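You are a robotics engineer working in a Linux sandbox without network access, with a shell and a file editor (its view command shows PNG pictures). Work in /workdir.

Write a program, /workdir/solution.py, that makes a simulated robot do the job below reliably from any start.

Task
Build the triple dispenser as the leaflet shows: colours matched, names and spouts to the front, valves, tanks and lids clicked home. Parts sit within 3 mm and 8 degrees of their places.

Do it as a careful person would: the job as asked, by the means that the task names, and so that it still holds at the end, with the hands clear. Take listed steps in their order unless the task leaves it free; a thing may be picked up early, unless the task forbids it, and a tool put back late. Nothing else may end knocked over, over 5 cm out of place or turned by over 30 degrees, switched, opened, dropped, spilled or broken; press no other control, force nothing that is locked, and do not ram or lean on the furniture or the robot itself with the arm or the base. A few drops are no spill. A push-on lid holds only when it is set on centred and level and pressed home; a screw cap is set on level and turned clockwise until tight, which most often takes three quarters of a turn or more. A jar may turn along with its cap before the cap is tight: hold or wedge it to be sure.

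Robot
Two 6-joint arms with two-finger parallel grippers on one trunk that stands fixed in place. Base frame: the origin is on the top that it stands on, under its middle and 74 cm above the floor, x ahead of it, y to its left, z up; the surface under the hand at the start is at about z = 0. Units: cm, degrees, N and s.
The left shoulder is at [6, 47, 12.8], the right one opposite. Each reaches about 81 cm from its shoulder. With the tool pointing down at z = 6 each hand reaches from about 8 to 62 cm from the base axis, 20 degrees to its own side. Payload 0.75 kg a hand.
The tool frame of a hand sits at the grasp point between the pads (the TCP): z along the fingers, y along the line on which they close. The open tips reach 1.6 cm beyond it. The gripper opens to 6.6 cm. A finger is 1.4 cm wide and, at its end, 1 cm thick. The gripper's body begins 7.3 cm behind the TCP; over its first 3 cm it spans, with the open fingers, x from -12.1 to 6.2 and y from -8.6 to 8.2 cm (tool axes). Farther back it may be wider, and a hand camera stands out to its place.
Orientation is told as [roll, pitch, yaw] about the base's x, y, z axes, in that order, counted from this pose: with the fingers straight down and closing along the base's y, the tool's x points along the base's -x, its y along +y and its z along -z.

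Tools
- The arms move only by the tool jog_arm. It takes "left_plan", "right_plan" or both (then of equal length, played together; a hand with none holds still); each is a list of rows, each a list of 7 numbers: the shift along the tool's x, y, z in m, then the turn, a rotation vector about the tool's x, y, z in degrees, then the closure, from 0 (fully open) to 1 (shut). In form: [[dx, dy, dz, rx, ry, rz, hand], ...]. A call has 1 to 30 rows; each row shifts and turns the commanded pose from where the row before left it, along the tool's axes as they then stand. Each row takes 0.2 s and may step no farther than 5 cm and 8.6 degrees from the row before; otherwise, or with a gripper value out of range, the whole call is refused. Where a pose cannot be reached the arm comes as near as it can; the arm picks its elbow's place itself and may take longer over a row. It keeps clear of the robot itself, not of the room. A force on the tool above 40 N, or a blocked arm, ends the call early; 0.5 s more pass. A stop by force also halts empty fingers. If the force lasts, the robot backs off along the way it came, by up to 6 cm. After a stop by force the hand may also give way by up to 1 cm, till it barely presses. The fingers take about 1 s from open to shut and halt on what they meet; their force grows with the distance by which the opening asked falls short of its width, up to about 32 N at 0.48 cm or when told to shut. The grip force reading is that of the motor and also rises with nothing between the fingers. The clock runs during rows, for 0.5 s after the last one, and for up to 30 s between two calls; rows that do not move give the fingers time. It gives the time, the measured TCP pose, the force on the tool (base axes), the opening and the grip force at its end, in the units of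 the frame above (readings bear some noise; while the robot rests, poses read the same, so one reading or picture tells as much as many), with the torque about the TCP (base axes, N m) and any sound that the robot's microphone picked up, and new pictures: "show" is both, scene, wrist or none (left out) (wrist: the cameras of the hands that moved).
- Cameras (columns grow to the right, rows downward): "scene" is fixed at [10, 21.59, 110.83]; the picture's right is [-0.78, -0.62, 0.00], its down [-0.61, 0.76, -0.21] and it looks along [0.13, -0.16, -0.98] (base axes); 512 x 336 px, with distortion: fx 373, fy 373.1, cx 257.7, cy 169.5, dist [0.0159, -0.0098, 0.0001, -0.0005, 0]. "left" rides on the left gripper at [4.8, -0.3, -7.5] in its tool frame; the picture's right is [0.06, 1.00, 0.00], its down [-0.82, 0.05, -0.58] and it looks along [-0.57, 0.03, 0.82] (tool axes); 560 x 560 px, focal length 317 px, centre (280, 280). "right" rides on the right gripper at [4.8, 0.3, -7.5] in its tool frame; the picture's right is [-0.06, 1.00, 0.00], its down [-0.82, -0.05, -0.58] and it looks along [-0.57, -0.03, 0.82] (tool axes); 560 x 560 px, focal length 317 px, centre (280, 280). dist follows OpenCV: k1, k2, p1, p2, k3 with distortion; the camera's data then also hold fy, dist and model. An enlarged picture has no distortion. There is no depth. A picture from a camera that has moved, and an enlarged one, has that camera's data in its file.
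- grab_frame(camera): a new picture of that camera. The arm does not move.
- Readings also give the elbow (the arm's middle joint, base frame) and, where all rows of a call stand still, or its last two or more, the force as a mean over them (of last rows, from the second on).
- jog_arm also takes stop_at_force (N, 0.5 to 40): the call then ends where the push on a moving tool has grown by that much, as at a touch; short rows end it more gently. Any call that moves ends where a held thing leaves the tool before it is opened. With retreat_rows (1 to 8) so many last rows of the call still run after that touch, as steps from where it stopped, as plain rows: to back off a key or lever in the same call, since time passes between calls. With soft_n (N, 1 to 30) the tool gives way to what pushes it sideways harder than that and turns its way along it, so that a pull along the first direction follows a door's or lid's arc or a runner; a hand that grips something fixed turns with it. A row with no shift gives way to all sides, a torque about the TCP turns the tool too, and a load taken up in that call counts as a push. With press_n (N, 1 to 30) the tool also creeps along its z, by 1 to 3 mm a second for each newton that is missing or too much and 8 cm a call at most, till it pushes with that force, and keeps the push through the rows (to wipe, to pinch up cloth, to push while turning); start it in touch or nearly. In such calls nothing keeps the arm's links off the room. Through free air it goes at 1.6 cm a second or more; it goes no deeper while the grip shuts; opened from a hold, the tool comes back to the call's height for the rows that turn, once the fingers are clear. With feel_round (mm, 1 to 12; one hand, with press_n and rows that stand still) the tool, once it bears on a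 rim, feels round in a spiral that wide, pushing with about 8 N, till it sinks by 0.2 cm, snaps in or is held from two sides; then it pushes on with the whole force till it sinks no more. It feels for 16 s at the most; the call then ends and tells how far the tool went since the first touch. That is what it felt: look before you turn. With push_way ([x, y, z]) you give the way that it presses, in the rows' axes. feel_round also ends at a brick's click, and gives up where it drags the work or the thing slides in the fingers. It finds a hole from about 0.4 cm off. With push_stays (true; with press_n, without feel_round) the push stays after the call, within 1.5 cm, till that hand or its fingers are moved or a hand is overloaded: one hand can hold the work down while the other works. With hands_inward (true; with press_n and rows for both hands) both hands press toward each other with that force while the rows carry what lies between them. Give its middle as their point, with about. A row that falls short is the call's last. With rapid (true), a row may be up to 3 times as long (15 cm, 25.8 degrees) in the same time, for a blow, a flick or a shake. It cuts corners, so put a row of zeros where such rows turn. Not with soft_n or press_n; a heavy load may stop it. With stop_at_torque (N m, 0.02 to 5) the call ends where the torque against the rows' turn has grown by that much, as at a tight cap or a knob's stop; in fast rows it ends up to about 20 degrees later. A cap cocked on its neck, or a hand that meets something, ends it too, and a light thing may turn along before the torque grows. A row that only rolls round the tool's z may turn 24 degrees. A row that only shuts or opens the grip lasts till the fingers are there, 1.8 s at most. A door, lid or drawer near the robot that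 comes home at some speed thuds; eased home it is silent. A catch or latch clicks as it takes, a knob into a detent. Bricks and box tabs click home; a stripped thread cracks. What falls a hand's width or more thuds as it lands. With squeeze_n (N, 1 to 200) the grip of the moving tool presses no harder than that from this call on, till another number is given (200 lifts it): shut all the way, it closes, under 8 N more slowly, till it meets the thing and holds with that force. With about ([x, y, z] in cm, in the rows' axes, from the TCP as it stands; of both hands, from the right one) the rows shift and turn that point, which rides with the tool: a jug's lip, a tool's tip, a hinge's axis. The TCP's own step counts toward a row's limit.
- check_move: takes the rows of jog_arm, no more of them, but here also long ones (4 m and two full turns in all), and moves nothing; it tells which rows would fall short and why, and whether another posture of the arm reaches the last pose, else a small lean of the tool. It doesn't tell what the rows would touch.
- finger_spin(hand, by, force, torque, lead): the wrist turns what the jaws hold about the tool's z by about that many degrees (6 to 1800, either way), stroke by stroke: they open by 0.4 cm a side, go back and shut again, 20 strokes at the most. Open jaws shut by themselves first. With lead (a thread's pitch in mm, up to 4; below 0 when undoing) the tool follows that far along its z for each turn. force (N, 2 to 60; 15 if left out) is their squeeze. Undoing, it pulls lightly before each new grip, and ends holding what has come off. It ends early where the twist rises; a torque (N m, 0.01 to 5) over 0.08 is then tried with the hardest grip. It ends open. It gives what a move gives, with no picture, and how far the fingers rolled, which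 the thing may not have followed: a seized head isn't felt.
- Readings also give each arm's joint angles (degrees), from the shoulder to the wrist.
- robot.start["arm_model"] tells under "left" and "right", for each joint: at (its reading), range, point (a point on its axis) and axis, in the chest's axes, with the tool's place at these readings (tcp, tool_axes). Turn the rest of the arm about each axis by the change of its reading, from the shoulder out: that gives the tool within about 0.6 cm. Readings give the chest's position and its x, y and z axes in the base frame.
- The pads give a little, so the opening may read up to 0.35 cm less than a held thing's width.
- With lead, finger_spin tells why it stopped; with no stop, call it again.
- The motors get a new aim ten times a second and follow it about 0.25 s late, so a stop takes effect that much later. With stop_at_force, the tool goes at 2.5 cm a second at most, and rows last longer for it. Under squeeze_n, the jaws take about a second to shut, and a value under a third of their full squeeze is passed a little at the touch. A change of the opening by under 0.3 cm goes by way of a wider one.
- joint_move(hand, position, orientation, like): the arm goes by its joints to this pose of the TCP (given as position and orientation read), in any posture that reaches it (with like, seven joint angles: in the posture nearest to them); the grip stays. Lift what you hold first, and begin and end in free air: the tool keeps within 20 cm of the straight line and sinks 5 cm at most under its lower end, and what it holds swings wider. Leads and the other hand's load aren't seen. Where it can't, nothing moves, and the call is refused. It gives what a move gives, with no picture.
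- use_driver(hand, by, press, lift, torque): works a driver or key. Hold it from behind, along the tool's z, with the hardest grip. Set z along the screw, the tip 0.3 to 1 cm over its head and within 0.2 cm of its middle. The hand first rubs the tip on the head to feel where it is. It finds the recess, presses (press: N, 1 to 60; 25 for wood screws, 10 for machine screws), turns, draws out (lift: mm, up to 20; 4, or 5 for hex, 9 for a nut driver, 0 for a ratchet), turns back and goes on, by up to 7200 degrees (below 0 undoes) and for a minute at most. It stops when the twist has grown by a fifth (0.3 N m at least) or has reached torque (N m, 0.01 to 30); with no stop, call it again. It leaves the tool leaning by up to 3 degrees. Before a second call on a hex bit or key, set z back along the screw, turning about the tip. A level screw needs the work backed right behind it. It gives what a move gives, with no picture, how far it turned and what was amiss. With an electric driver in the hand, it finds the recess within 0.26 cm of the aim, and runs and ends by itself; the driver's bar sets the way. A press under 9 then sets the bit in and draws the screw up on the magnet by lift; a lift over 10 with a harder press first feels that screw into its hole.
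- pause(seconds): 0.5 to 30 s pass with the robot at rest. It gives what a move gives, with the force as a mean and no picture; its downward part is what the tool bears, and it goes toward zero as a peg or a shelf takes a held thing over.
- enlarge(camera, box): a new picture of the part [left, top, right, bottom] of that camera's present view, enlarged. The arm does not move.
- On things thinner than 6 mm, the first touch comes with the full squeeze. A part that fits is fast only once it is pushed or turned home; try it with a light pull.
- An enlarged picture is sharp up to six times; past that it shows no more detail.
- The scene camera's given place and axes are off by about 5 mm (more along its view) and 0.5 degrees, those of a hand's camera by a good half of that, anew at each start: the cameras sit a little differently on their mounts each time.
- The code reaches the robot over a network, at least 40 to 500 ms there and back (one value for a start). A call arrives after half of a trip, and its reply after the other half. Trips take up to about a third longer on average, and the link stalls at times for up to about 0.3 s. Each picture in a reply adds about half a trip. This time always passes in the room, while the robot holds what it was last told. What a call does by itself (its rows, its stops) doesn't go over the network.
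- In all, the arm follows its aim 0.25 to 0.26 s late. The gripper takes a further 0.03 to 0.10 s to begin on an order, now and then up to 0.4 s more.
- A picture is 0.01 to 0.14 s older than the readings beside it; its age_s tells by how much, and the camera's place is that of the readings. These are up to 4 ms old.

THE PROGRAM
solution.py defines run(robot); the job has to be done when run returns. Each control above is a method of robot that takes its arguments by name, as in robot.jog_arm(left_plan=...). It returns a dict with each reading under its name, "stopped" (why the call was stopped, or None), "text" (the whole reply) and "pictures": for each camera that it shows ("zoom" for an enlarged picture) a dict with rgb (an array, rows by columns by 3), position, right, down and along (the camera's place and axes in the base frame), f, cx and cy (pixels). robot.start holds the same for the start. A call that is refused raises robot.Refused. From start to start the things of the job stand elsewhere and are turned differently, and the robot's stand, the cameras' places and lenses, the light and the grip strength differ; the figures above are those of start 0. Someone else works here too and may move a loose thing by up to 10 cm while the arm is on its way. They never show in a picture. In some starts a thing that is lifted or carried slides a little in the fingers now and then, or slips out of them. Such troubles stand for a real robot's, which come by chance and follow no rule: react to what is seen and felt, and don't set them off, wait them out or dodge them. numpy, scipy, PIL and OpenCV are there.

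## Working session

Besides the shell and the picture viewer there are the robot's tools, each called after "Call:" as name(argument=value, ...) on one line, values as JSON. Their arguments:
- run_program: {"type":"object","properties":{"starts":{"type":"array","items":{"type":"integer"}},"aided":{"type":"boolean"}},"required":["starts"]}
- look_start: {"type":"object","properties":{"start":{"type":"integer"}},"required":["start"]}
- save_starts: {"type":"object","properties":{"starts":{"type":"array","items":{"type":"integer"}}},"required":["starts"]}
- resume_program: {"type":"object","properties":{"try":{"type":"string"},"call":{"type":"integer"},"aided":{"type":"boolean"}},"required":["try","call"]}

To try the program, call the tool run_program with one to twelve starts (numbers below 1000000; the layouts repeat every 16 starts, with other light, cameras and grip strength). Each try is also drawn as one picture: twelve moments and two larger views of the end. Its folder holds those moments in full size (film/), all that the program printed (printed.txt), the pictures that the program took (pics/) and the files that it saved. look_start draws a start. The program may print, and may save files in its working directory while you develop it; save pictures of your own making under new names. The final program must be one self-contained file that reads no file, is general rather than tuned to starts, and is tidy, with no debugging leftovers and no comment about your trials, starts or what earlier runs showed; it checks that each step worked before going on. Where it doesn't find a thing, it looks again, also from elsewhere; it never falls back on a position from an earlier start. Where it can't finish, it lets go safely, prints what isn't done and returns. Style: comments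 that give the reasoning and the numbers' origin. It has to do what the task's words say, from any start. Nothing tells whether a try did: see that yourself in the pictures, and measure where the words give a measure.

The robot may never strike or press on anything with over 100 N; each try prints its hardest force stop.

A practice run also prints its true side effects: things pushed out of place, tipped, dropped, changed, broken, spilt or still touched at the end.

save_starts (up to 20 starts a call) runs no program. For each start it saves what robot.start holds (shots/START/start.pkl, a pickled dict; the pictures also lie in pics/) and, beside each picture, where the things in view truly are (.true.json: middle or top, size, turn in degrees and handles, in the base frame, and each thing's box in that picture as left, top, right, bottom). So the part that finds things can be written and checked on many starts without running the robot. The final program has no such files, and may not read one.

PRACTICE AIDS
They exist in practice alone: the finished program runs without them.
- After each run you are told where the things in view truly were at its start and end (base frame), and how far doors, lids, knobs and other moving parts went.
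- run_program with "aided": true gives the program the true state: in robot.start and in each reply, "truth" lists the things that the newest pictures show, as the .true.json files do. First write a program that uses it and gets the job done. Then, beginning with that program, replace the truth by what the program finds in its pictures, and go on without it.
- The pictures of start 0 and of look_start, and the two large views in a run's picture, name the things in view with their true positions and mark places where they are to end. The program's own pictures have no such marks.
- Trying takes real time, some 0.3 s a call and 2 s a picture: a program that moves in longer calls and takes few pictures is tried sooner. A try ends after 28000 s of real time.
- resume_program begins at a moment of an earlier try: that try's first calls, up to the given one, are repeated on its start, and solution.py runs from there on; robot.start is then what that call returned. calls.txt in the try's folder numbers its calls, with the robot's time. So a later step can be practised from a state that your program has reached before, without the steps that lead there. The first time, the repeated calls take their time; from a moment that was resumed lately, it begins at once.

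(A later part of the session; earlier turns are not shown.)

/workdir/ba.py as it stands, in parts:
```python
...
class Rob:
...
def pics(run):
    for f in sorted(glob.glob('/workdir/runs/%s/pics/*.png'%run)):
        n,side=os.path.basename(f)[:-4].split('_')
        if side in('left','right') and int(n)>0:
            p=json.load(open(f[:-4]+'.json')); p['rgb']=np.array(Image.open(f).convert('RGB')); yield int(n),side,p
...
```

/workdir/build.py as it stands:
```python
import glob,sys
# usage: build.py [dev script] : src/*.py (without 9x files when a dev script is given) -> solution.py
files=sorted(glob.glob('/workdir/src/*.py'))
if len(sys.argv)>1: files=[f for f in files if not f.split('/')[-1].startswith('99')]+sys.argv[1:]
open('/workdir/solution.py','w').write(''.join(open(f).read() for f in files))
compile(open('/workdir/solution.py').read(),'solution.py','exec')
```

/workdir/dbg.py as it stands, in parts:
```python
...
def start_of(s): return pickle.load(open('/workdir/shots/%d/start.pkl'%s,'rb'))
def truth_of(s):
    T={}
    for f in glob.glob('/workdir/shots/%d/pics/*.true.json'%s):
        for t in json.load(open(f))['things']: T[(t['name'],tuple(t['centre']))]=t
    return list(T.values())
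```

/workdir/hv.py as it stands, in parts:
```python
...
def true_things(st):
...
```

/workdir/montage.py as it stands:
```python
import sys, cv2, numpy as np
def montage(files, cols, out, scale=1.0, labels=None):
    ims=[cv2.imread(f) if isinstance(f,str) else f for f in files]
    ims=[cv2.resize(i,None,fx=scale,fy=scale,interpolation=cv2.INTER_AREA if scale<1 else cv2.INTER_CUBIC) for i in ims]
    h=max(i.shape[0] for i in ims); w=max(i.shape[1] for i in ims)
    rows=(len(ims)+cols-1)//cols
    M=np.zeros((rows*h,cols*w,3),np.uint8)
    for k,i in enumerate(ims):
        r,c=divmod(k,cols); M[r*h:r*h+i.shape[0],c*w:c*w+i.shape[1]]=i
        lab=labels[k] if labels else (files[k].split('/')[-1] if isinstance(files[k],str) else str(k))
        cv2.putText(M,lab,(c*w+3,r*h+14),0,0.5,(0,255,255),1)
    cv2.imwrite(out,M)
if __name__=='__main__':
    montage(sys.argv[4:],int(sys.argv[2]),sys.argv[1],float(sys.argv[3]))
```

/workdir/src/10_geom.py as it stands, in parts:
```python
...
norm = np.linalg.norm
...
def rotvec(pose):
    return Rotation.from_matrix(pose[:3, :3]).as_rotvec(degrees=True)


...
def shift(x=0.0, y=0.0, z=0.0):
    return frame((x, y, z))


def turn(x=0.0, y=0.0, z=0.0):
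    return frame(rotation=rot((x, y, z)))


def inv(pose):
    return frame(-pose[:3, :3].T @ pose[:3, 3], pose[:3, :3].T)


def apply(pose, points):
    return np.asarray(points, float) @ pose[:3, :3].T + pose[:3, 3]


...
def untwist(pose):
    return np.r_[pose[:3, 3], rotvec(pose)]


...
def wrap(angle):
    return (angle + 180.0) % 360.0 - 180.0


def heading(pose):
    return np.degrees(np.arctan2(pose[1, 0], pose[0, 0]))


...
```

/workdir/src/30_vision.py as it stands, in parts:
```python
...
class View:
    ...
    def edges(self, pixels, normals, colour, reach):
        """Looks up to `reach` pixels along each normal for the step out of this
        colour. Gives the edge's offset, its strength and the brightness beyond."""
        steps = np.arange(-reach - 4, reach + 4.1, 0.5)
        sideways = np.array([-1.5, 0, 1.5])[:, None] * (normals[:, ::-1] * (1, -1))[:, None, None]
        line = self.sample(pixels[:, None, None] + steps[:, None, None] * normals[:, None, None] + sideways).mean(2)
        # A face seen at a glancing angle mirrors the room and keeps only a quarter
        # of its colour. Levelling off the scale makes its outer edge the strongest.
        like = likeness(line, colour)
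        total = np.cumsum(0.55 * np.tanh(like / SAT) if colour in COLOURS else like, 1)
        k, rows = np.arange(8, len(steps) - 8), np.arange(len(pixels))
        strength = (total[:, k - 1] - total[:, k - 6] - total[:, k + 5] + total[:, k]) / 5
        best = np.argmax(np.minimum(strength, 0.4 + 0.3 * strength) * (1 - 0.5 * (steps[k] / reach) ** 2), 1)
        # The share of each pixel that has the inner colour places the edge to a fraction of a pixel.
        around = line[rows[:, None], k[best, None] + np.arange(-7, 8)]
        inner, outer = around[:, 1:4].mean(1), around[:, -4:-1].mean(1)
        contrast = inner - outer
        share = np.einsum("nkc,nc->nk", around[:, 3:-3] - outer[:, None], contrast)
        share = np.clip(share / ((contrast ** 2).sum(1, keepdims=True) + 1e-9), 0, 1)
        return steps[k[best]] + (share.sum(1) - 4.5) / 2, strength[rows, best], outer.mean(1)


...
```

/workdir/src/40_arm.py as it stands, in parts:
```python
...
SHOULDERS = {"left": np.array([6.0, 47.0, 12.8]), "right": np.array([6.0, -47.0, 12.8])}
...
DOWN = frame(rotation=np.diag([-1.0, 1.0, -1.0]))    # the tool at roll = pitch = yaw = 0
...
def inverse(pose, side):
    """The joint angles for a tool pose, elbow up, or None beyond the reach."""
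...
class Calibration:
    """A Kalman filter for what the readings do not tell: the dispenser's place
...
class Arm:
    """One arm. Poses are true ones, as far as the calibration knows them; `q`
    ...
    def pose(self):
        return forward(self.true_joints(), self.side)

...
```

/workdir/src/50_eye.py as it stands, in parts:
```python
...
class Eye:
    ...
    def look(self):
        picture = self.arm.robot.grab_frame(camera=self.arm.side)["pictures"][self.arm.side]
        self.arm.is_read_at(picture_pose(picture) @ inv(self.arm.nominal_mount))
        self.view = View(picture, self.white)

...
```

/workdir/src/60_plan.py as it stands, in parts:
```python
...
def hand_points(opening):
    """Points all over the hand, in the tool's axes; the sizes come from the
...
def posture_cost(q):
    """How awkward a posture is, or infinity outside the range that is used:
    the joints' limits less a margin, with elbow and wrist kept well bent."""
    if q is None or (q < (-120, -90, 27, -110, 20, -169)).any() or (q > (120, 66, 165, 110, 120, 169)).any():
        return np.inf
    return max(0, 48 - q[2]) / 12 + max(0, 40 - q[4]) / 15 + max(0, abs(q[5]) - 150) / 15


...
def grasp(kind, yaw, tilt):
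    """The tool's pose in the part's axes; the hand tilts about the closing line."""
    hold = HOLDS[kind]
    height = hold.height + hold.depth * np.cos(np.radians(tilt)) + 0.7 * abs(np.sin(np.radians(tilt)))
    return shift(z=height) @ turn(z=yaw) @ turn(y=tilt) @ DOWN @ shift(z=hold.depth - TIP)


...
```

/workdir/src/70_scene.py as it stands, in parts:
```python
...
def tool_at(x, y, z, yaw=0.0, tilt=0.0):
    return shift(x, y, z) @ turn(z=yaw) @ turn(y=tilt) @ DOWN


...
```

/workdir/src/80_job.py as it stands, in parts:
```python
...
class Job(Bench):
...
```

View /workdir/v/a.png

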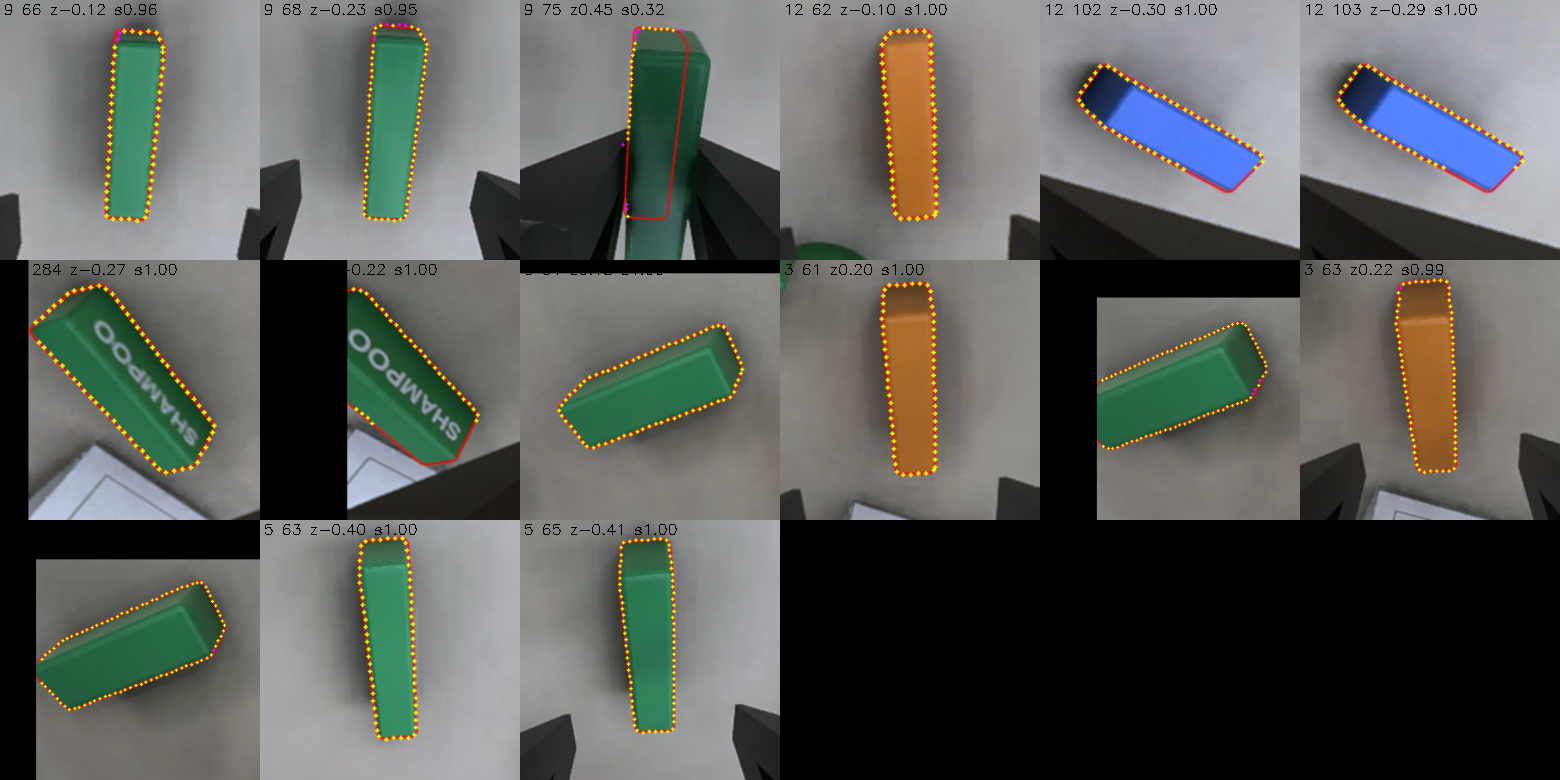

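```bash
cd /workdir; sed -i 's/np.tanh(like \/ SAT)/np.tanh(like \/ 0.3)/; /^SAT=0.3$/d' src/30_vision.py; grep -n "== green valve" -A12 runs/014_start9/detail.txt | head -50; sed -n 105,135p runs/014_start9/calls.txt; python3 - <<'E'
from ba import *
r=Rob(start_of(9)); b=Job(r)
for n,side,p in pics('014_start9'):
    if n>100:
        r.pic=p; e=b.eyes[side]; e.look(); print(n,e.arm.q,e.arm.pose()[:3,3],rotvec(e.arm.pose()@inv(DOWN)))
print(r.start['arm_model']['left'])
E
```

```text
50:== green valve left [0. 0. 0.] 0.7742076104587435
51-      fit 23 4 88 0.99 [ 0.12  0.03 -0.14 -0.03  0.37  0.53] [0.03 0.02 0.05 0.39 0.37 0.41]
52-      fit 24 4 119 0.91 [0.09 0.05 0.   0.03 0.3  0.12] [0.02 0.02 0.02 0.3  0.31 0.28]
53-      fit 25 1 19 0.53 [ 0.03  0.18 -0.02  0.24 -0.03 -0.76] [0.22 0.11 0.14 0.47 0.41 5.64]
54-      fit 26 4 26 0.58 [ 0.11 -0.03  0.25  0.1  -0.48  4.36] [0.24 0.06 0.13 0.46 0.39 2.  ]
55-      fit 27 1 20 0.75 [-0.03  0.17  0.17  0.33 -0.15 -0.73] [0.18 0.14 0.14 0.44 0.43 7.82]
56-      fit 28 4 143 0.97 [ 0.03  0.03 -0.15 -0.63  0.16 -4.59] [0.02 0.01 0.03 0.24 0.28 0.23]
57-      fit 29 1 95 0.25 [-0.04  0.02 -0.1  -0.31  0.42  9.41] [0.02 0.04 0.1  0.44 0.45 3.27]
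58-      fit 30 1 71 0.83 [ 0.62  0.22  0.07  0.2  -0.67 10.62] [0.2  0.03 0.08 0.3  0.38 2.23]
59-      fit 31 1 35 0.34 [ 0.08  0.61 -0.64  1.31 -0.91  3.96] [0.18 0.17 0.14 0.42 0.44 2.7 ]
60-      fit 32 4 59 0.29 [ 0.25 -0.17  0.18 -0.26 -0.37 -0.52] [0.2  0.05 0.14 0.45 0.4  1.34]
61-      fit 33 1 41 0.41 [ 0.14 -0.24  0.2  -0.19 -0.51  1.61] [0.2  0.08 0.15 0.44 0.42 7.61]
62-      fit 34 1 50 0.40 [-1.47 -0.42 -0.98 -0.71  4.83  3.75] [0.1  0.04 0.13 0.47 0.42 1.2 ]
--
67:== green valve left [0. 0. 0.] 0.7982163181256239
68-      fit 39 4 93 1.00 [ 0.06 -0.   -0.01  0.07  0.2  -0.04] [0.02 0.02 0.04 0.36 0.35 0.37]
69-      fit 40 4 96 0.99 [ 0.1   0.06 -0.05  0.1   0.3   0.18] [0.03 0.02 0.04 0.33 0.35 0.39]
70-      fit 41 4 119 0.99 [-0.11 -0.01 -0.13 -0.3   0.77 -4.62] [0.02 0.02 0.03 0.3  0.27 0.26]
71-      fit 42 1 96 0.14 [-1.29 -0.19 -0.34 -1.05  5.33  2.75] [0.06 0.03 0.09 0.43 0.46 4.89]
72-      fit 43 4 81 1.00 [ 0.19 -0.24 -0.25  0.05  0.64  3.89] [0.05 0.02 0.05 0.32 0.36 0.59]
73-      fit 44 1 57 0.23 [-0.15 -0.46 -0.31 -1.18  1.08  0.59] [0.1  0.05 0.1  0.44 0.42 7.4 ]
74-      fit 45 1 9 1.00 [-0.12  0.31  0.06  0.64  0.32  1.17] [0.1  0.08 0.12 0.45 0.45 7.72]
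75-      fit 46 1 12 0.75 [ 0.76  1.12  0.59  3.99 -1.86 -1.47] [0.02 0.09 0.11 0.44 0.45 7.64]
76-      fit 47 4 217 0.92 [ 0.03 -0.03  0.02 -0.16  0.07  0.05] [0.01 0.01 0.01 0.18 0.16 0.11]
77:== green valve left [0. 0. 0.] 0.7604307885956345
78-      fit 48 4 122 0.98 [ 0.02  0.02 -0.04 -0.05  0.2   0.11] [0.02 0.01 0.02 0.2  0.26 0.26]
79-      fit 49 4 117 0.96 [ 0.03  0.01  0.01 -0.04  0.4  -0.06] [0.02 0.02 0.02 0.3  0.3  0.27]
80-      fit 50 1 29 0.83 [-0.26 -0.17 -0.32 -0.22  0.47  3.68] [0.19 0.07 0.19 0.41 0.4  5.37]
81-      fit 51 4 28 0.43 [ 0.71 -0.15  0.65 -0.11 -0.96 -0.77] [0.25 0.09 0.2  0.42 0.4  2.74]
82-      fit 52 1 20 0.70 [ 1.15  0.02  0.96 -0.01 -1.38 -0.14] [0.21 0.09 0.19 0.42 0.38 7.79]
83-      fit 53 4 35 1.00 [ 0.07 -0.01 -0.02 -0.07  0.02 -7.63] [0.08 0.05 0.13 0.44 0.4  1.63]
84-      fit 54 1 24 0.54 [ 0.17  0.11  0.1   0.15 -0.26  0.48] [0.1  0.1  0.14 0.42 0.45 7.78]
85-      fit 55 1 31 1.00 [-0.01 -0.04  0.01  0.09 -0.06 -6.01] [0.1  0.1  0.16 0.4  0.41 4.37]
86-      fit 56 4 33 0.39 [ 1.02  0.16  0.73  0.02 -1.35  3.52] [0.18 0.1  0.17 0.46 0.39 3.13]
87-      fit 57 1 22 0.68 [ 1.11  0.71  0.91  0.86 -1.44 -0.09] [0.14 0.11 0.16 0.42 0.42 7.96]
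88-      fit 58 1 34 0.24 [-0.04 -0.21 -0.03 -0.39  0.25 -0.81] [0.09 0.1  0.12 0.44 0.46 7.48]
89-      fit 59 4 45 1.00 [-0.07  0.   -0.01 -0.01  0.17 -5.07] [0.04 0.04 0.12 0.44 0.4  1.13]
105 191.3 s grab_frame
106 192.9 s jog_arm
107 193.1 s grab_frame
108 194.3 s jog_arm
109 195.3 s jog_arm
110 196.3 s jog_arm
111 197.2 s jog_arm
112 198.7 s jog_arm
113 200.8 s jog_arm
114 203.0 s jog_arm
115 204.7 s jog_arm
116 204.9 s grab_frame
117 206.6 s enlarge
118 209.0 s jog_arm
119 209.2 s grab_frame
120 210.9 s jog_arm
121 211.1 s grab_frame
122 212.8 s jog_arm
123 214.3 s jog_arm
124 216.0 s jog_arm
125 217.9 s jog_arm
126 219.1 s jog_arm
127 221.2 s jog_arm
128 223.3 s jog_arm
129 225.6 s jog_arm
130 225.8 s grab_frame
131 228.9 s enlarge
104 [-61.6    5.81 122.8   -1.72  41.85  25.68] [22.66 15.35  3.63] [ -4.55  -9.56 -85.88]
110 [-61.71   0.49 117.92  -2.26  52.21  26.47] [22.47 15.09  8.78] [ -5.13  -9.23 -86.72]
111 [-61.71   0.46 117.93  -2.27  52.19  26.48] [22.47 15.09  8.8 ] [ -5.14  -9.26 -86.72]
113 [-39.11 -34.35 142.76  -2.67  70.82 -49.54] [18.45 35.74 11.53] [-2.35  1.22 11.29]
116 [-38.61 -28.26 149.27  -2.25  58.86 -49.95] [18.74 35.96  6.65] [-1.48  1.26 12.5 ]
126 [-38.78 -21.07 136.92  -3.22  62.8  -50.24] [22.75 32.26  9.93] [-3.01  1.06 12.89]
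129 [-38.4  -29.81 141.12  -3.4   69.58 -48.84] [19.37 34.99 10.97] [-1.69  2.84 11.65]
131 [-38.47 -33.39 146.99  -2.74  67.94 -49.55] [17.56 36.69  9.2 ] [-0.76  2.86 12.14]
141 [-38.96 -26.59 145.61  -3.01  59.36 -49.68] [20.01 34.51  7.82] [-3.01  0.67 12.22]
145 [-39.22 -22.26 146.13  -2.66  56.99 -50.5 ] [20.08 34.5   6.17] [-0.97  2.18 12.75]
147 [-39.41 -27.08 147.74  -2.87  59.53 -50.45] [18.92 35.26  6.99] [-1.62  1.88 12.5 ]
157 [-35.35 -27.03  89.62  -2.71 118.65 -47.53] [20.12 35.97 36.11] [-0.98  2.52 10.9 ]
{'at': [13.48, -7.8, 0.0, 95.4, -0.06, 93.02, 13.35], 'range': [[-175.0, 175.0], [-104.0, 70.0], [0.0, 0.0], [2.0, 178.0], [-175.0, 175.0], [-105.0, 126.0], [-175.0, 175.0]], 'point': [[6.0, 47.0, -4.8], [6.0, 47.0, 0.0], [6.0, 47.0, 0.0], [7.78, 46.57, 30.53], [27.21, 41.92, 31.37], [36.93, 39.59, 31.79], [36.82, 39.63, 21.32]], 'axis': [[0.0, 0.0, -1.0], [0.233, 0.9725, 0.0], [0.0, 0.0, 0.0], [0.233, 0.9725, 0.0], [-0.9716, 0.2328, -0.0419], [0.233, 0.9725, 0.0011], [0.0103, -0.0035, 0.9999]], 'slides': [False, False, False, False, False, False, False], 'tcp': [36.73, 39.66, 11.82], 'tool_axes': [[-1.0, 0.0014, 0.0095], [0.0014, 1.0, 0.0035], [-0.0095, 0.0035, -0.9999]]}
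```

```bash
cd /workdir; cat > dev/e12.py <<'E'
def run(robot):
    side='left'; arm=Arm(robot,side,Calibration()); D=[]
    def check(P):
        s=untwist(inv(arm.pose())@P); up=untwist(inv(arm.pose())@shift(z=0)@P)
        r=robot.check_move(left_plan=[[*map(float,s[:3]/100),*map(float,s[3:]),0.]])
        D.append((P,r['text'])); return r
    r=check(tool_at(17.4,37.3,2.3,12)); print(r)
    r=check(tool_at(27.4,37.3,2.3,12)); print(r)
    r=check(tool_at(9,7,2.3,-60)); print(r)
    for rad in (12,14,16,18,20,22,24):
        for z in (2,7):
            for yaw in (0,50,90,140):
                for tilt in (0,16,32):
                    check(shift(6,47)@turn(z=-40)@shift(rad,0,z)@turn(y=tilt)@turn(z=yaw)@DOWN)
    for rad in (10,12,14,16,18,20):
        for a in (0,45):
            for yaw in (0,-45,-90,-135,180):
                check(turn(z=a)@shift(rad,0,2)@turn(z=yaw)@DOWN)
    pickle.dump(D,open('d.pkl','wb'))
E
python3 build.py dev/dlib.py dev/e12.py
```

```text
(no output)
```

Call:
run_program(starts=[9], aided=true)

```text
start 9: the program ran to its end; ended at 49 s after 231 calls; force stops 0; side effects: none; picture: runs/016_start9/film.png
truly, at the start (base frame, cm): name plate middle [12.8, -19.1, 1.2], turned 150.0 degrees; rubber seal middle [25.1, 43.2, 0.5], turned -89.0 degrees; strainer middle [23.0, -6.3, 1.5], turned 94.0 degrees; name plate middle [14.9, 11.2, 1.2], turned 158.0 degrees; rubber seal middle [37.8, 20.8, 0.5], turned -171.0 degrees; strainer middle [25.0, -24.3, 1.5], turned 62.0 degrees; name plate middle [51.0, -26.4, 1.2], turned 9.0 degrees; rubber seal middle [53.1, 44.7, 0.5], turned -74.0 degrees; strainer middle [42.0, 10.0, 1.5], turned -102.0 degrees; dosing valve middle [28.5, 54.3, 2.6], turned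 157.0 degrees; dispenser tank middle [52.1, 38.6, 4.0], turned -4.0 degrees; tank lid middle [41.5, -30.6, 1.2], turned -176.0 degrees; dosing valve middle [17.6, 36.0, 2.6], turned -80.0 degrees; dispenser tank middle [40.4, 49.9, 4.0], turned -109.0 degrees; tank lid middle [41.0, -4.8, 1.2], turned -107.0 degrees; dosing valve middle [28.2, 36.2, 2.6], turned -57.0 degrees
truly, at the end (base frame, cm): name plate middle [12.8, -19.1, 1.2], turned 150.0 degrees; rubber seal middle [25.1, 43.2, 0.5], turned -89.0 degrees; strainer middle [23.0, -6.3, 1.5], turned 94.0 degrees; name plate middle [14.9, 11.2, 1.2], turned 158.0 degrees; rubber seal middle [37.8, 20.8, 0.5], turned -171.0 degrees; strainer middle [25.0, -24.3, 1.5], turned 62.0 degrees; name plate middle [51.0, -26.4, 1.2], turned 9.0 degrees; rubber seal middle [53.1, 44.7, 0.5], turned -74.0 degrees; strainer middle [42.0, 10.0, 1.5], turned -102.0 degrees; dosing valve middle [28.5, 54.3, 2.6], turned 157.0 degrees; dispenser tank middle [52.1, 38.6, 4.0], turned -4.0 degrees; tank lid middle [41.5, -30.6, 1.2], turned -176.0 degrees; dosing valve middle [17.6, 36.0, 2.6], turned -80.0 degrees; dispenser tank middle [40.4, 49.9, 4.0], turned -109.0 degrees; tank lid middle [41.0, -4.8, 1.2], turned -107.0 degrees; dosing valve middle [28.2, 36.2, 2.6], turned -57.0 degrees
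.0, 'tilt': 0, 'foot_top_z': [0.0, 8.0]}, {'name': 'tank lid', 'centre': [41.0, -4.8, 1.2], 'size': [5.4, 5.4, 2.4], 'yaw': -107.0, 'tilt': 0, 'foot_top_z': [0.0, 2.4]}, {'name': 'dosing valve', 'centre': [28.2, 36.2, 2.6], 'size': [4.6, 7.2, 5.2], 'yaw': -57.0, 'tilt': 0, 'foot_top_z': [0.0, 5.2]}], 'pictures': {}}
{'stopped': None, 'text': 'every row is in reach', 'every row is in reach': '', 'truth': [{'name': 'name plate', 'centre': [12.8, -19.1, 1.2], 'size': [5.4, 1.4, 2.4], 'yaw': 150.0, 'tilt': 0, 'foot_top_z': [0.0, 2.4]}, {'name': 'rubber seal', 'centre': [25.1, 43.2, 0.5], 'size': [2.6, 2.6, 0.9], 'yaw': -89.0, 'tilt': 0, 'foot_top_z': [0.0, 0.9]}, {'name': 'strainer', 'centre': [23.0, -6.3, 1.5], 'size': [4.7, 4.7, 3.0], 'yaw': 94.0, 'tilt': 0, 'foot_top_z': [0.0, 3.0]}, {'name': 'name plate', 'centre': [14.9, 11.2, 1.2], 'size': [5.4, 1.4, 2.4], 'yaw': 158.0, 'tilt': 0, 'foot_top_z': [0.0, 2.4]}, {'name': 'rubber seal', 'centre': [37.8, 20.8, 0.5], 'size': [2.6, 2.6, 0.9], 'yaw': -171.0, 'tilt': 0, 'foot_top_z': [0.0, 0.9]}, {'name': 'strainer', 'centre': [25.0, -24.3, 1.5], 'size': [4.7, 4.7, 3.0], 'yaw': 62.0, 'tilt': 0, 'foot_top_z': [0.0, 3.0]}, {'name': 'name plate', 'centre': [51.0, -26.4, 1.2], 'size': [5.4, 1.4, 2.4], 'yaw': 9.0, 'tilt': 0, 'foot_top_z': [0.0, 2.4]}, {'name': 'rubber seal', 'centre': [53.1, 44.7, 0.5], 'size': [2.6, 2.6, 0.9], 'yaw': -74.0, 'tilt': 0, 'foot_top_z': [0.0, 0.9]}, {'name': 'strainer', 'centre': [42.0, 10.0, 1.5], 'size': [4.7, 4.7, 3.0], 'yaw': -102.0, 'tilt': 0, 'foot_top_z': [0.0, 3.0]}, {'name': 'dosing valve', 'centre': [28.5, 54.3, 2.6], 'size': [4.6, 7.2, 5.2], 'yaw': 157.0, 'tilt': 0, 'foot_top_z': [0.0, 5.2]}, {'name': 'dispenser tank', 'centre': [52.1, 38.6, 4.0], 'size': [4.8, 4.8, 8.0], 'yaw': -4.0, 'tilt': 0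, 'foot_top_z': [0.0, 8.0]}, {'name': 'tank lid', 'centre': [41.5, -30.6, 1.2], 'size': [5.4, 5.4, 2.4], 'yaw': -176.0, 'tilt': 0, 'foot_top_z': [0.0, 2.4]}, {'name': 'dosing valve', 'centre': [17.6, 36.0, 2.6], 'size': [4.6, 7.2, 5.2], 'yaw': -80.0, 'tilt': 0, 'foot_top_z': [0.0, 5.2]}, {'name': 'dispenser tank', 'centre': [40.4, 49.9, 4.0], 'size': [4.8, 4.8, 8.0], 'yaw': -109.0, 'tilt': 0, 'foot_top_z': [0.0, 8.0]}, {'name': 'tank lid', 'centre': [41.0, -4.8, 1.2], 'size': [5.4, 5.4, 2.4], 'yaw': -107.0, 'tilt': 0, 'foot_top_z': [0.0, 2.4]}, {'name': 'dosing valve', 'centre': [28.2, 36.2, 2.6], 'size': [4.6, 7.2, 5.2], 'yaw': -57.0, 'tilt': 0, 'foot_top_z': [0.0, 5.2]}], 'pictures': {}}
```

```bash
cd /workdir; python3 - <<'E'
from dbg import *
D=pickle.load(open('runs/016_start9/d.pkl','rb'))
for P,t in D[:3]: print(t)
import re
short=lambda t: 'ok' if 'every row' in t else re.sub(r'\s+',' ',t)[:0]+'/'.join(re.findall(r'[\d.]+ (?:cm|deg)',t)[:2]).replace(' ','')+('S' if 'itself' in t or 'own' in t else '')
i=3
for rad in (12,14,16,18,20,22,24):
  for z in (2,7):
    row=[]
    for yaw in (0,50,90,140):
        row.append(' '.join('%-9s'%short(D[i+k][1])[:9] for k in range(3))); i+=3
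    print(rad,z,' | '.join(row), inverse(D[i-12][0],'left')[1:5])
for rad in (10,12,14,16,18,20):
    for a in (0,45):
        print(rad,a,[short(D[i+k][1]) for k in range(5)]); i+=5
print({re.sub(r'[\d.]+','#',t) for P,t in D})
E
```

```text
left hand would fall short: row 1 (row 1: the arm would meet the robot's body; short by 2.5 cm and 1.0 degrees; no clear posture reaches the last pose from here)
every row is in reach
every row is in reach
12 2 2.4cm/3.0 ok        ok        | 5.4cm/1.0 4.5cm/3.0 4.2cm/4.0 | 7.0cm/11. 6.5cm/11. 6.7cm/12. | 6.9cm/23. 7.2cm/24. 7.4cm/24. [-32.09 162.47   0.    49.62]
12 7 ok        ok        ok        | 3.5cm/1.0 3.5cm/2.0 2.6cm/3.0 | 4.9cm/9.0 3.7cm/7.0 2.0cm/4.0 | 4.8cm/17. 3.8cm/13. 3.1cm/11. [-41.47 155.64   0.    65.83]
14 2 ok        ok        ok        | 3.4cm/1.0 2.5cm/1.0 1.8cm/2.0 | 5.8cm/9.0 4.2cm/7.0 4.0cm/8.0 | 5.8cm/19. 4.2cm/14. 3.2cm/11. [-26.56 159.26   0.    47.29]
14 7 ok        ok        ok        | 1.2cm/0.0 1.5cm/1.0 1.4cm/2.0 | 3.2cm/6.0 3.0cm/6.0 1.8cm/4.0 | 0.6cm/2.0 2.6cm/9.0 1.6cm/6.0 [-35.86 152.94   0.    62.92]
16 2 ok        ok        ok        | 2.4cm/1.0 ok        ok        | 2.9cm/5.0 1.1cm/2.0 ok        | 2.5cm/9.0 ok        ok        [-21.66 155.89   0.    45.77]
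16 7 ok        ok        ok        | ok        ok        ok        | ok        0.3cm/1.0 ok        | ok        ok        ok        [-30.7  150.02   0.    60.68]
18 2 ok        ok        ok        | ok        ok        ok        | ok        ok        ok        | ok        ok        ok        [-17.25 152.38   0.    44.87]
18 7 ok        ok        ok        | ok        ok        ok        | ok        ok        ok        | ok        ok        ok        [-25.94 146.9    0.    59.04]
20 2 ok        ok        ok        | ok        ok        ok        | ok        ok        ok        | ok        ok        ok        [-13.22 148.74   0.    44.47]
20 7 ok        ok        ok        | ok        ok        ok        | ok        ok        ok        | ok        ok        ok        [-21.5 143.6   0.   57.9]
22 2 ok        ok        ok        | ok        ok        ok        | ok        ok        ok        | ok        ok        ok        [ -9.47 145.     0.    44.47]
22 7 ok        ok        ok        | ok        ok        ok        | ok        ok        ok        | ok        ok        ok        [-17.34 140.15   0.    57.19]
24 2 ok        ok        ok        | ok        ok        ok        | ok        ok        ok        | ok        ok        ok        [ -5.94 141.15   0.    44.79]
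24 7 ok        ok        ok        | ok        ok        ok        | ok        ok        ok        | ok        ok        ok        [-13.4  136.55   0.    56.85]
10 0 ['ok', 'ok', '1.5cm/3.0deg', 'ok', '4.3cm/15.0deg']
10 45 ['ok', 'ok', '1.1cm/1.0deg', 'ok', '2.8cm/7.0deg']
12 0 ['ok', 'ok', 'ok', 'ok', '1.6cm/6.0deg']
12 45 ['ok', 'ok', 'ok', 'ok', '1.3cm/4.0deg']
14 0 ['ok', 'ok', 'ok', 'ok', 'ok']
14 45 ['ok', 'ok', 'ok', 'ok', 'ok']
16 0 ['ok', 'ok', 'ok', 'ok', 'ok']
16 45 ['ok', 'ok', 'ok', 'ok', 'ok']
18 0 ['ok', 'ok', 'ok', 'ok', 'ok']
18 45 ['ok', 'ok', 'ok', 'ok', 'ok']
20 0 ['ok', 'ok', 'ok', 'ok', 'ok']
20 45 ['ok', 'ok', 'ok', 'ok', 'ok']
{"left hand would fall short: row # (row #: the arm would meet the robot's body; short by # cm and # degrees; no clear posture reaches the last pose from here; it does with the tool turned by [-#, -#, #] degrees about the base axes)", "left hand would fall short: row # (row #: the arm would meet the robot's body; short by # cm and # degrees; another posture of the arm reaches the last pose)", 'every row is in reach', "left hand would fall short: row # (row #: the arm would meet the robot's body; short by # cm and # degrees; no clear posture reaches the last pose from here; it does with the tool turned by [-#, #, #] degrees about the base axes)", "left hand would fall short: row # (row #: the arm would meet the robot's body; short by # cm and # degrees; no clear posture reaches the last pose from here; it does with the tool turned by [#, #, #] degrees about the base axes)", "left hand would fall short: row # (row #: the arm would meet the robot's body; short by # cm and # degrees; no clear posture reaches the last pose from here)", "left hand would fall short: row # (row #: the arm would meet the robot's body; short by # cm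 and # degrees; no clear posture reaches the last pose from here; it does with the tool turned by [#, #, -#] degrees about the base axes)"}
```

```bash
cd /workdir; python3 - <<'E'
from dbg import *
D=pickle.load(open('runs/016_start9/d.pkl','rb'))
H=hand_points(6.6); A=[]
for P,t in D[3:171]:
    Q=apply(P,H); d=norm(Q[:,:2]-(6,47),axis=1); d=np.where(Q[:,2]<19,d,99); k=d.argmin(); A.append((d[k],Q[k,2],'every row' in t,*H[k]))
A=np.array(sorted(A)); 
for a in A:
    if 7<a[0]<13: print(a)
A=[]
for P,t in D[171:]:
    Q=apply(P,H); d=norm(Q[:,:2],axis=1); k=d.argmin(); A.append((d[k],Q[k,2],'every row' in t))
print(np.array(sorted(A))[:24].T)
for st in range(16):
    print(st,[(t['name'][-6:],round(float(r),1),t['yaw']) for t in truth_of(st) for s in SHOULDERS.values() if (r:=norm(np.array(t['centre'][:2])-s[:2]))<22], [(t['name'][-6:],round(float(r),1)) for t in truth_of(st) if (r:=norm(np.array(t['centre'][:2])))<18])
E
```

```text
[  7.03  13.92   0.   -10.5    2.7   -9.6 ]
[  7.03  18.92   0.   -10.5    2.7   -9.6 ]
[7.51 2.92 0.   0.   4.3  1.6 ]
[7.51 7.92 0.   0.   4.3  1.6 ]
[  7.55  12.4    0.    -0.83   8.5  -10.4 ]
[  7.55  17.4    1.    -0.83   8.5  -10.4 ]
[  7.59  16.5    0.   -12.5    2.7  -14.5 ]
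[  7.59  16.6    1.   -12.5    2.7   -9.6 ]
[ 7.7 11.7  1.   6.3  0.  -9.7]
[ 7.7 16.7  1.   6.3  0.  -9.7]
[ 7.91 11.46  0.    0.83  8.5  -7.4 ]
[ 7.91 16.46  0.    0.83  8.5  -7.4 ]
[ 7.98 10.85  1.    6.3   0.   -7.4 ]
[ 7.98 15.85  1.    6.3   0.   -7.4 ]
[8.28 2.63 0.   0.7  4.3  1.6 ]
[8.28 7.63 0.   0.7  4.3  1.6 ]
[  8.3   14.35   0.   -12.5    2.7   -9.6 ]
[  8.63  18.92   0.   -10.5    2.7   -9.6 ]
[  8.64  12.4    0.     2.5    8.5  -10.4 ]
[  8.64  17.4    1.     2.5    8.5  -10.4 ]
[ 8.82  2.39  0.   -0.7   4.3   1.6 ]
[ 8.82  7.39  0.   -0.7   4.3   1.6 ]
[ 8.9  8.4  0.   3.1  6.3 -4.7]
[ 8.9 13.4  0.   3.1  6.3 -4.7]
[  8.96  16.5    1.   -12.5    2.7  -14.5 ]
[  8.96  16.6    1.   -12.5    2.7   -9.6 ]
[9.51 2.92 0.   0.   4.3  1.6 ]
[9.51 7.92 0.   0.   4.3  1.6 ]
[  9.54  12.4    1.    -0.83   8.5  -10.4 ]
[  9.54  17.4    1.    -0.83   8.5  -10.4 ]
[ 9.7 11.7  1.   6.3  0.  -9.7]
[ 9.7 16.7  1.   6.3  0.  -9.7]
[  9.8   14.35   1.   -12.5    2.7   -9.6 ]
[ 9.9  11.46  0.    0.83  8.5  -7.4 ]
[ 9.9  16.46  0.    0.83  8.5  -7.4 ]
[ 9.98 10.85  1.    6.3   0.   -7.4 ]
[ 9.98 15.85  1.    6.3   0.   -7.4 ]
[10.22  2.63  0.    0.7   4.3   1.6 ]
[10.22  7.63  0.    0.7   4.3   1.6 ]
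[ 10.36  18.92   1.   -10.5    2.7   -9.6 ]
[ 10.5  12.4   1.    2.5   8.5 -10.4]
[ 10.5  17.4   1.    2.5   8.5 -10.4]
[ 10.54  16.5    1.   -12.5    2.7  -14.5 ]
[ 10.54  16.6    1.   -12.5    2.7   -9.6 ]
[10.58 11.61  1.    6.3   0.   -7.4 ]
[10.58 16.61  1.    6.3   0.   -7.4 ]
[10.74  2.39  0.   -0.7   4.3   1.6 ]
[10.74  7.39  0.   -0.7   4.3   1.6 ]
[10.83 11.35  1.    2.5   8.5  -7.4 ]
[10.83 16.35  1.    2.5   8.5  -7.4 ]
[ 11.45  14.35   1.   -12.5    2.7   -9.6 ]
[11.51  2.92  1.    0.    4.3   1.6 ]
[11.51  7.92  1.    0.    4.3   1.6 ]
[ 11.53  12.4    1.    -0.83   8.5  -10.4 ]
[ 11.53  17.4    1.    -0.83   8.5  -10.4 ]
[11.7 11.7  1.   6.3  0.  -9.7]
[11.7 16.7  1.   6.3  0.  -9.7]
[11.9  11.46  1.    0.83  8.5  -7.4 ]
[11.9  16.46  1.    0.83  8.5  -7.4 ]
[11.98 10.85  1.    6.3   0.   -7.4 ]
[11.98 15.85  1.    6.3   0.   -7.4 ]
[ 12.18  18.92   1.   -10.5    2.7   -9.6 ]
[12.18  2.63  1.    0.7   4.3   1.6 ]
[12.18  7.63  1.    0.7   4.3   1.6 ]
[ 12.24  16.5    1.   -12.5    2.7  -14.5 ]
[ 12.24  16.6    1.   -12.5    2.7   -9.6 ]
[ 12.4  12.4   1.    2.5   8.5 -10.4]
[ 12.4  17.4   1.    2.5   8.5 -10.4]
[12.58 11.61  1.    6.3   0.   -7.4 ]
[12.58 16.61  1.    6.3   0.   -7.4 ]
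[12.68  2.39  1.   -0.7   4.3   1.6 ]
[12.68  7.39  1.   -0.7   4.3   1.6 ]
[12.74 11.35  1.    2.5   8.5  -7.4 ]
[12.74 16.35  1.    2.5   8.5  -7.4 ]
[[ 1.03  1.03  1.03  1.03  1.72  1.72  1.75  1.75  3.6   3.6   3.61  3.61  3.7   3.7   4.05  4.05  4.05  4.05  5.56  5.56  5.57  5.57  5.7   5.7 ]
 [16.5  16.5  16.5  16.5  12.4  12.4  16.5  16.5  12.4  12.4  16.5  16.5  11.7  11.7   6.7   6.7   6.7   6.7  12.4  12.4  16.5  16.5  11.7  11.7 ]
 [ 0.    0.    0.    0.    0.    0.    1.    1.    1.    1.    1.    1.    1.    1.    1.    1.    1.    1.    1.    1.    1.    1.    1.    1.  ]]
0 [] []
1 [(' plate', 18.1, -66.0), (' valve', 20.7, 126.0), (' valve', 19.8, -110.0)] []
2 [(' valve', 18.3, -79.0), (' valve', 16.3, -81.0)] []
3 [(' valve', 16.0, -64.0)] []
4 [(' valve', 16.5, -78.0)] []
5 [(' valve', 15.4, -124.0)] [('rainer', 17.7)]
6 [] [(' plate', 15.7)]
7 [(' valve', 14.5, -107.0), (' valve', 20.0, -66.0), (' valve', 17.2, -97.0)] []
8 [(' valve', 18.7, -102.0)] [('rainer', 17.6)]
9 [('r seal', 19.5, -89.0), (' valve', 16.0, -80.0)] []
10 [(' valve', 18.9, -102.0)] [('rainer', 16.4)]
11 [] [('rainer', 16.1)]
12 [('r seal', 19.1, 35.0), (' valve', 18.6, -4.0)] [(' plate', 17.8)]
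13 [(' valve', 17.9, -80.0), (' valve', 21.9, -62.0)] []
14 [('r seal', 13.4, -78.0), (' valve', 20.1, -136.0)] []
15 [(' valve', 15.9, -90.0), (' valve', 13.8, -121.0)] [('rainer', 16.4)]
```

```bash
cd /workdir; python3 - <<'E'
from hv import *
L=[]
for st in range(16):
    for k,P in true_things(st):
        if norm(P[:2,3]-(6,47))<18.5: L.append((st,k,round(P[0,3],1),round(P[1,3],1),round(heading(P))))
L=[tuple(x if isinstance(x,(str,int)) else float(x) for x in l) for l in L]; print(L)
open('dev/e12.py','w').write('''
def run(robot):
    side='left'; arm=Arm(robot,side,Calibration())
    def check(P):
        s=untwist(inv(arm.pose())@P)
        return 'every row' in robot.check_move(left_plan=[[*map(float,s[:3]/100),*map(float,s[3:]),0.]])['text']
    for st,k,x,y,h in %r:
        P=shift(x,y)@turn(z=h); d=np.array([6-x,47-y,0]); r=norm(d); d/=r; out=[]
        for yaw in ((0,180) if k=='valve' else (np.degrees(np.arctan2(-d[1],-d[0]))-h,)):
            row=''
            for tilt in range(-40,41,8):
                T=P@grasp(k,yaw,tilt); m=0
                if posture_cost(inverse(T,side))==np.inf: row+='.'; continue
                while m<3 and check(shift(*d*m*.8)@T): m+=1
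                row+=str(m)
            out.append(row)
        print(st,k,'r%%.1f'%%r,'rel %%d'%%wrap(h-np.degrees(np.arctan2(-d[1],-d[0]))),out)
'''%L)
E
python3 build.py dev/dlib.py dev/e12.py
```

```text
[(2, 'valve', 23.2, 43.8, 9), (3, 'valve', 20.8, 39.1, 26), (4, 'valve', 23.4, 50.8, 12), (5, 'valve', 20.8, 39.3, -34), (7, 'valve', 20.7, 51.8, -17), (9, 'valve', 18.9, 36.2, 10), (12, 'valve', 21.8, 38.3, 86), (14, 'seal', 11.9, 35.0, 12), (15, 'valve', 14.2, 32.7, 0), (15, 'valve', 20.9, 46.6, -31)]
```

Call:
run_program(starts=[15], aided=true)

```text
start 15: the program ran to its end; ended at 54 s after 301 calls; force stops 0; side effects: none; picture: runs/017_start15/film.png
truly, at the start (base frame, cm): name plate middle [44.7, 4.0, 1.2], turned 117.0 degrees; rubber seal middle [39.5, 3.3, 0.5], turned -15.0 degrees; strainer middle [12.9, 10.2, 1.5], turned -65.0 degrees; name plate middle [46.2, -26.2, 1.2], turned -56.0 degrees; rubber seal middle [43.2, 22.0, 0.5], turned 27.0 degrees; strainer middle [26.4, -26.0, 1.5], turned -171.0 degrees; name plate middle [57.2, -13.1, 1.2], turned 23.0 degrees; rubber seal middle [51.1, 44.5, 0.5], turned 177.0 degrees; strainer middle [19.8, -18.2, 1.5], turned 87.0 degrees; dosing valve middle [34.9, 56.4, 2.6], turned 133.0 degrees; dispenser tank middle [35.9, 41.4, 4.0], turned -92.0 degrees; tank lid middle [33.3, -23.3, 1.2], turned -90.0 degrees; dosing valve middle [12.9, 32.7, 2.6], turned -90.0 degrees; dispenser tank middle [47.9, 51.1, 4.0], turned -98.0 degrees; tank lid middle [40.9, -4.6, 1.2], turned -84.0 degrees; dosing valve middle [19.8, 47.3, 2.6], turned -121.0 degrees
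truly, at the end (base frame, cm): name plate middle [44.7, 4.0, 1.2], turned 117.0 degrees; rubber seal middle [39.5, 3.3, 0.5], turned -15.0 degrees; strainer middle [12.9, 10.2, 1.5], turned -65.0 degrees; name plate middle [46.2, -26.2, 1.2], turned -56.0 degrees; rubber seal middle [43.2, 22.0, 0.5], turned 27.0 degrees; strainer middle [26.4, -26.0, 1.5], turned -171.0 degrees; name plate middle [57.2, -13.1, 1.2], turned 23.0 degrees; rubber seal middle [51.1, 44.5, 0.5], turned 177.0 degrees; strainer middle [19.8, -18.2, 1.5], turned 87.0 degrees; dosing valve middle [34.9, 56.4, 2.6], turned 133.0 degrees; dispenser tank middle [35.9, 41.4, 4.0], turned -92.0 degrees; tank lid middle [33.3, -23.3, 1.2], turned -90.0 degrees; dosing valve middle [12.9, 32.7, 2.6], turned -90.0 degrees; dispenser tank middle [47.9, 51.1, 4.0], turned -98.0 degrees; tank lid middle [40.9, -4.6, 1.2], turned -84.0 degrees; dosing valve middle [19.8, 47.3, 2.6], turned -121.0 degrees
2 valve r17.5 rel 19 ['...23333333', '...33310...']
3 valve r16.8 rel 54 ['00000001333', '33210000000']
4 valve r17.8 rel 0 ['...03333333', '...........']
5 valve r16.7 rel -6 ['...23333333', '.......0...']
7 valve r15.5 rel -35 ['...00122333', '33322000...']
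9 valve r16.8 rel 49 ['00000001333', '33210000000']
12 valve r18.0 rel 114 ['32211100000', '00000111233']
14 seal r13.4 rel 75 ['.....012333']
15 valve r16.5 rel 60 ['00000000112', '10000000000']
15 valve r14.9 rel -29 ['...00001233', '.2210000...']
```

```bash
cd /workdir; grep -h -E "snap|pop|thud|click" runs/01[1-4]*/detail.txt runs/01[0-3]*/printed.txt | cut -c1-130 | head -70; grep -rh -o -i -E ".{0,80}heard.{0,80}" runs/01[0-3]*/printed.txt | head
```

```text
  16 t158 [ 0.17  0.04 -0.12] [-0.27 -0.35 -0.13] F [ 6.6 -4.7 15.4] w 4.52 snap
seen t158 [ 0.    0.   -0.09] [-0.15  1.33 -0.04] F [ 6.6 -4.7 15.4] w 4.52 snap
eased t202 [-0.01  0.08  1.1 ] [-0.48 -0.63  0.02] F [ 1.  -0.7  1.6] w 2.47 pop
   8 t172 [ 0.13 -0.02  0.04] [ 0.06  0.03 -0.05] F [ 2.1 -0.1  9.4] w 4.53 snap
seen t172 [-0.   -0.04 -0.03] [ 0.09  0.65 -0.01] F [ 2.1 -0.1  9.4] w 4.53 snap
  24 t252 [-0.16  0.18  1.24] [ 0.27  0.09 -0.09] F [ 0.8 -2.1 17.2] w 4.65 pop
  28 t253 [-0.23  0.24  1.19] [ 0.22  0.17 -0.09] F [ 2.2 -5.2 26.5] w 4.65 snap
seen t253 [-0.32  0.28  1.21] [ 0.47  0.22 -0.03] F [ 2.2 -5.2 26.5] w 4.65 snap
   0 t339 [-0.27  0.24  1.16] [ 0.34 -0.13  0.27] F [0.6 2.2 5.5] w 5.33 snap
seen t339 [-0.37  0.21  1.18] [ 0.59 -0.39  0.31] F [0.6 2.2 5.5] w 5.33 snap
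   3 t183 [ 0.16  0.02 -0.07] [-0.16 -0.13  0.41] F [ 5.6 -5.9  4.9] w 4.55 snap
down t280 [-0.11 -0.07  0.71] [-0.12  0.29 -0.01] F [ 1.9 -3.9 10.8] w 4.68 pop
   3 t283 [-0.13 -0.06  0.72] [-0.3   0.18 -0.09] F [ 0.3 -1.9  7. ] w 4.68 snap
ENTER t330 [0.15 0.03 2.15] [-0.57 -0.37  0.06] F [ 6.3 -6.3 20.3] w 4.6 pop
JAM t330 [0.09 0.05 2.14] [-0.53 -0.3   0.06] F [ 6.3 -6.3 20.3] w 4.6 pop
down t342 [ 0.12 -0.08  0.78] [ 0.49  0.22 -0.16] F [ 2.9 -5.  11.8] w 4.59 snap
   6 t389 [-0.05 -0.05 -0.14] [-0.91  0.4  -0.01] F [2.9 3.2 6. ] w 5.32 snap
   3 t218 [0.1  0.02 0.  ] [-0.69 -0.45  0.13] F [ 6.3 -5.4  7.8] w 4.55 snap
ready t265 [-0.22  0.25  1.53] [ 0.84  0.48 -0.03] F [ 2.7 -4.3  3.6] w 2.48 snap
   3 t274 [-0.07  0.14  0.27] [ 0.29  0.16 -0.01] F [ 1.7 -1.2  1.5] w 2.48 pop
down t312 [ 0.16 -0.28  0.68] [0.39 0.33 0.05] F [-0.5  1.1  4.2] w 4.66 snap
eased t313 [ 0.22 -0.36  0.67] [0.3  0.28 0.04] F [-1.9  3.8  2.1] w 4.66 pop
seen t313 [ 0.22 -0.4   0.58] [-0.15  0.07  0.2 ] F [-1.9  3.8  2.1] w 4.66 pop
   3 t369 [-0.15  0.06  0.09] [0.31 0.36 0.02] F [-1.3  1.8  2.8] w 4.47 snap
  12 t415 [-0.02 -0.02 -0.07] [-2.69  1.84  0.11] F [1.4 1.  6.1] w 5.29 snap
eased t416 [ 0.1   0.1  -0.02] [-2.72  1.73  0.42] F [-4.6 -7.9 -2. ] w 5.29 pop
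seen t416 [ 0.03  0.12 -0.04] [-1.18  0.6   0.63] F [-4.6 -7.9 -2. ] w 5.29 pop
   3 t219 [0.06 0.03 0.01] [ 0.    0.12 -0.07] F [ 2.2 -2.1  4.4] w 4.54 snap
   3 t316 [ 0.09 -0.14  0.68] [-0.4  -0.17 -0.07] F [ 0.1 -0.6  1. ] w 4.73 pop
  12 t320 [ 0.08 -0.08 -0.13] [ 0.07  0.21 -0.08] F [-0.7  1.4 10.3] w 4.73 snap, snap
   3 t367 [ 0.01 -0.02  0.01] [0.1  0.05 0.11] F [ 0.1 -0.9 10.6] w 4.45 pop
   3 t408 [-0.06  0.09 -0.06] [0.23 0.1  0.1 ] F [-0.6 -0.9  5.6] w 5.31 snap
eased t410 [-0.08  0.07 -0.04] [0.29 0.03 0.24] F [ 0.6 -1.6  6.3] w 5.31 pop, snap
seen t410 [-0.04  0.05 -0.11] [ 0.12 -0.29  0.2 ] F [ 0.6 -1.6  6.3] w 5.31 pop, snap
valve ['snap'] [('dosing valve', [35.2, 10.0, 5.4], -90.0, 0, [2.8, 8.0])]
seal ['pop'] [('rubber seal', [36.4, 10.1, 6.9], -107.0, 0, [6.4, 7.3]), ('dosing valve', [35.1, 10.0, 5.4], -90.0, 0, [2.8, 8.0])
valve ['snap'] [('dosing valve', [35.2, 1.5, 5.4], -90.0, 0, [2.8, 8.0])]
tank ['pop', 'snap'] [('rubber seal', [36.0, 2.0, 7.8], 3.0, 61, [6.0, 9.5]), ('dosing valve', [35.2, 1.5, 5.4], -90.0, 0, [2.8, 8
lid ['snap'] [('rubber seal', [35.9, 2.0, 7.8], 5.0, 60, [6.0, 9.5]), ('strainer', [35.7, 1.8, 15.5], -174.0, 2, [13.9, 17.1]), ('
```

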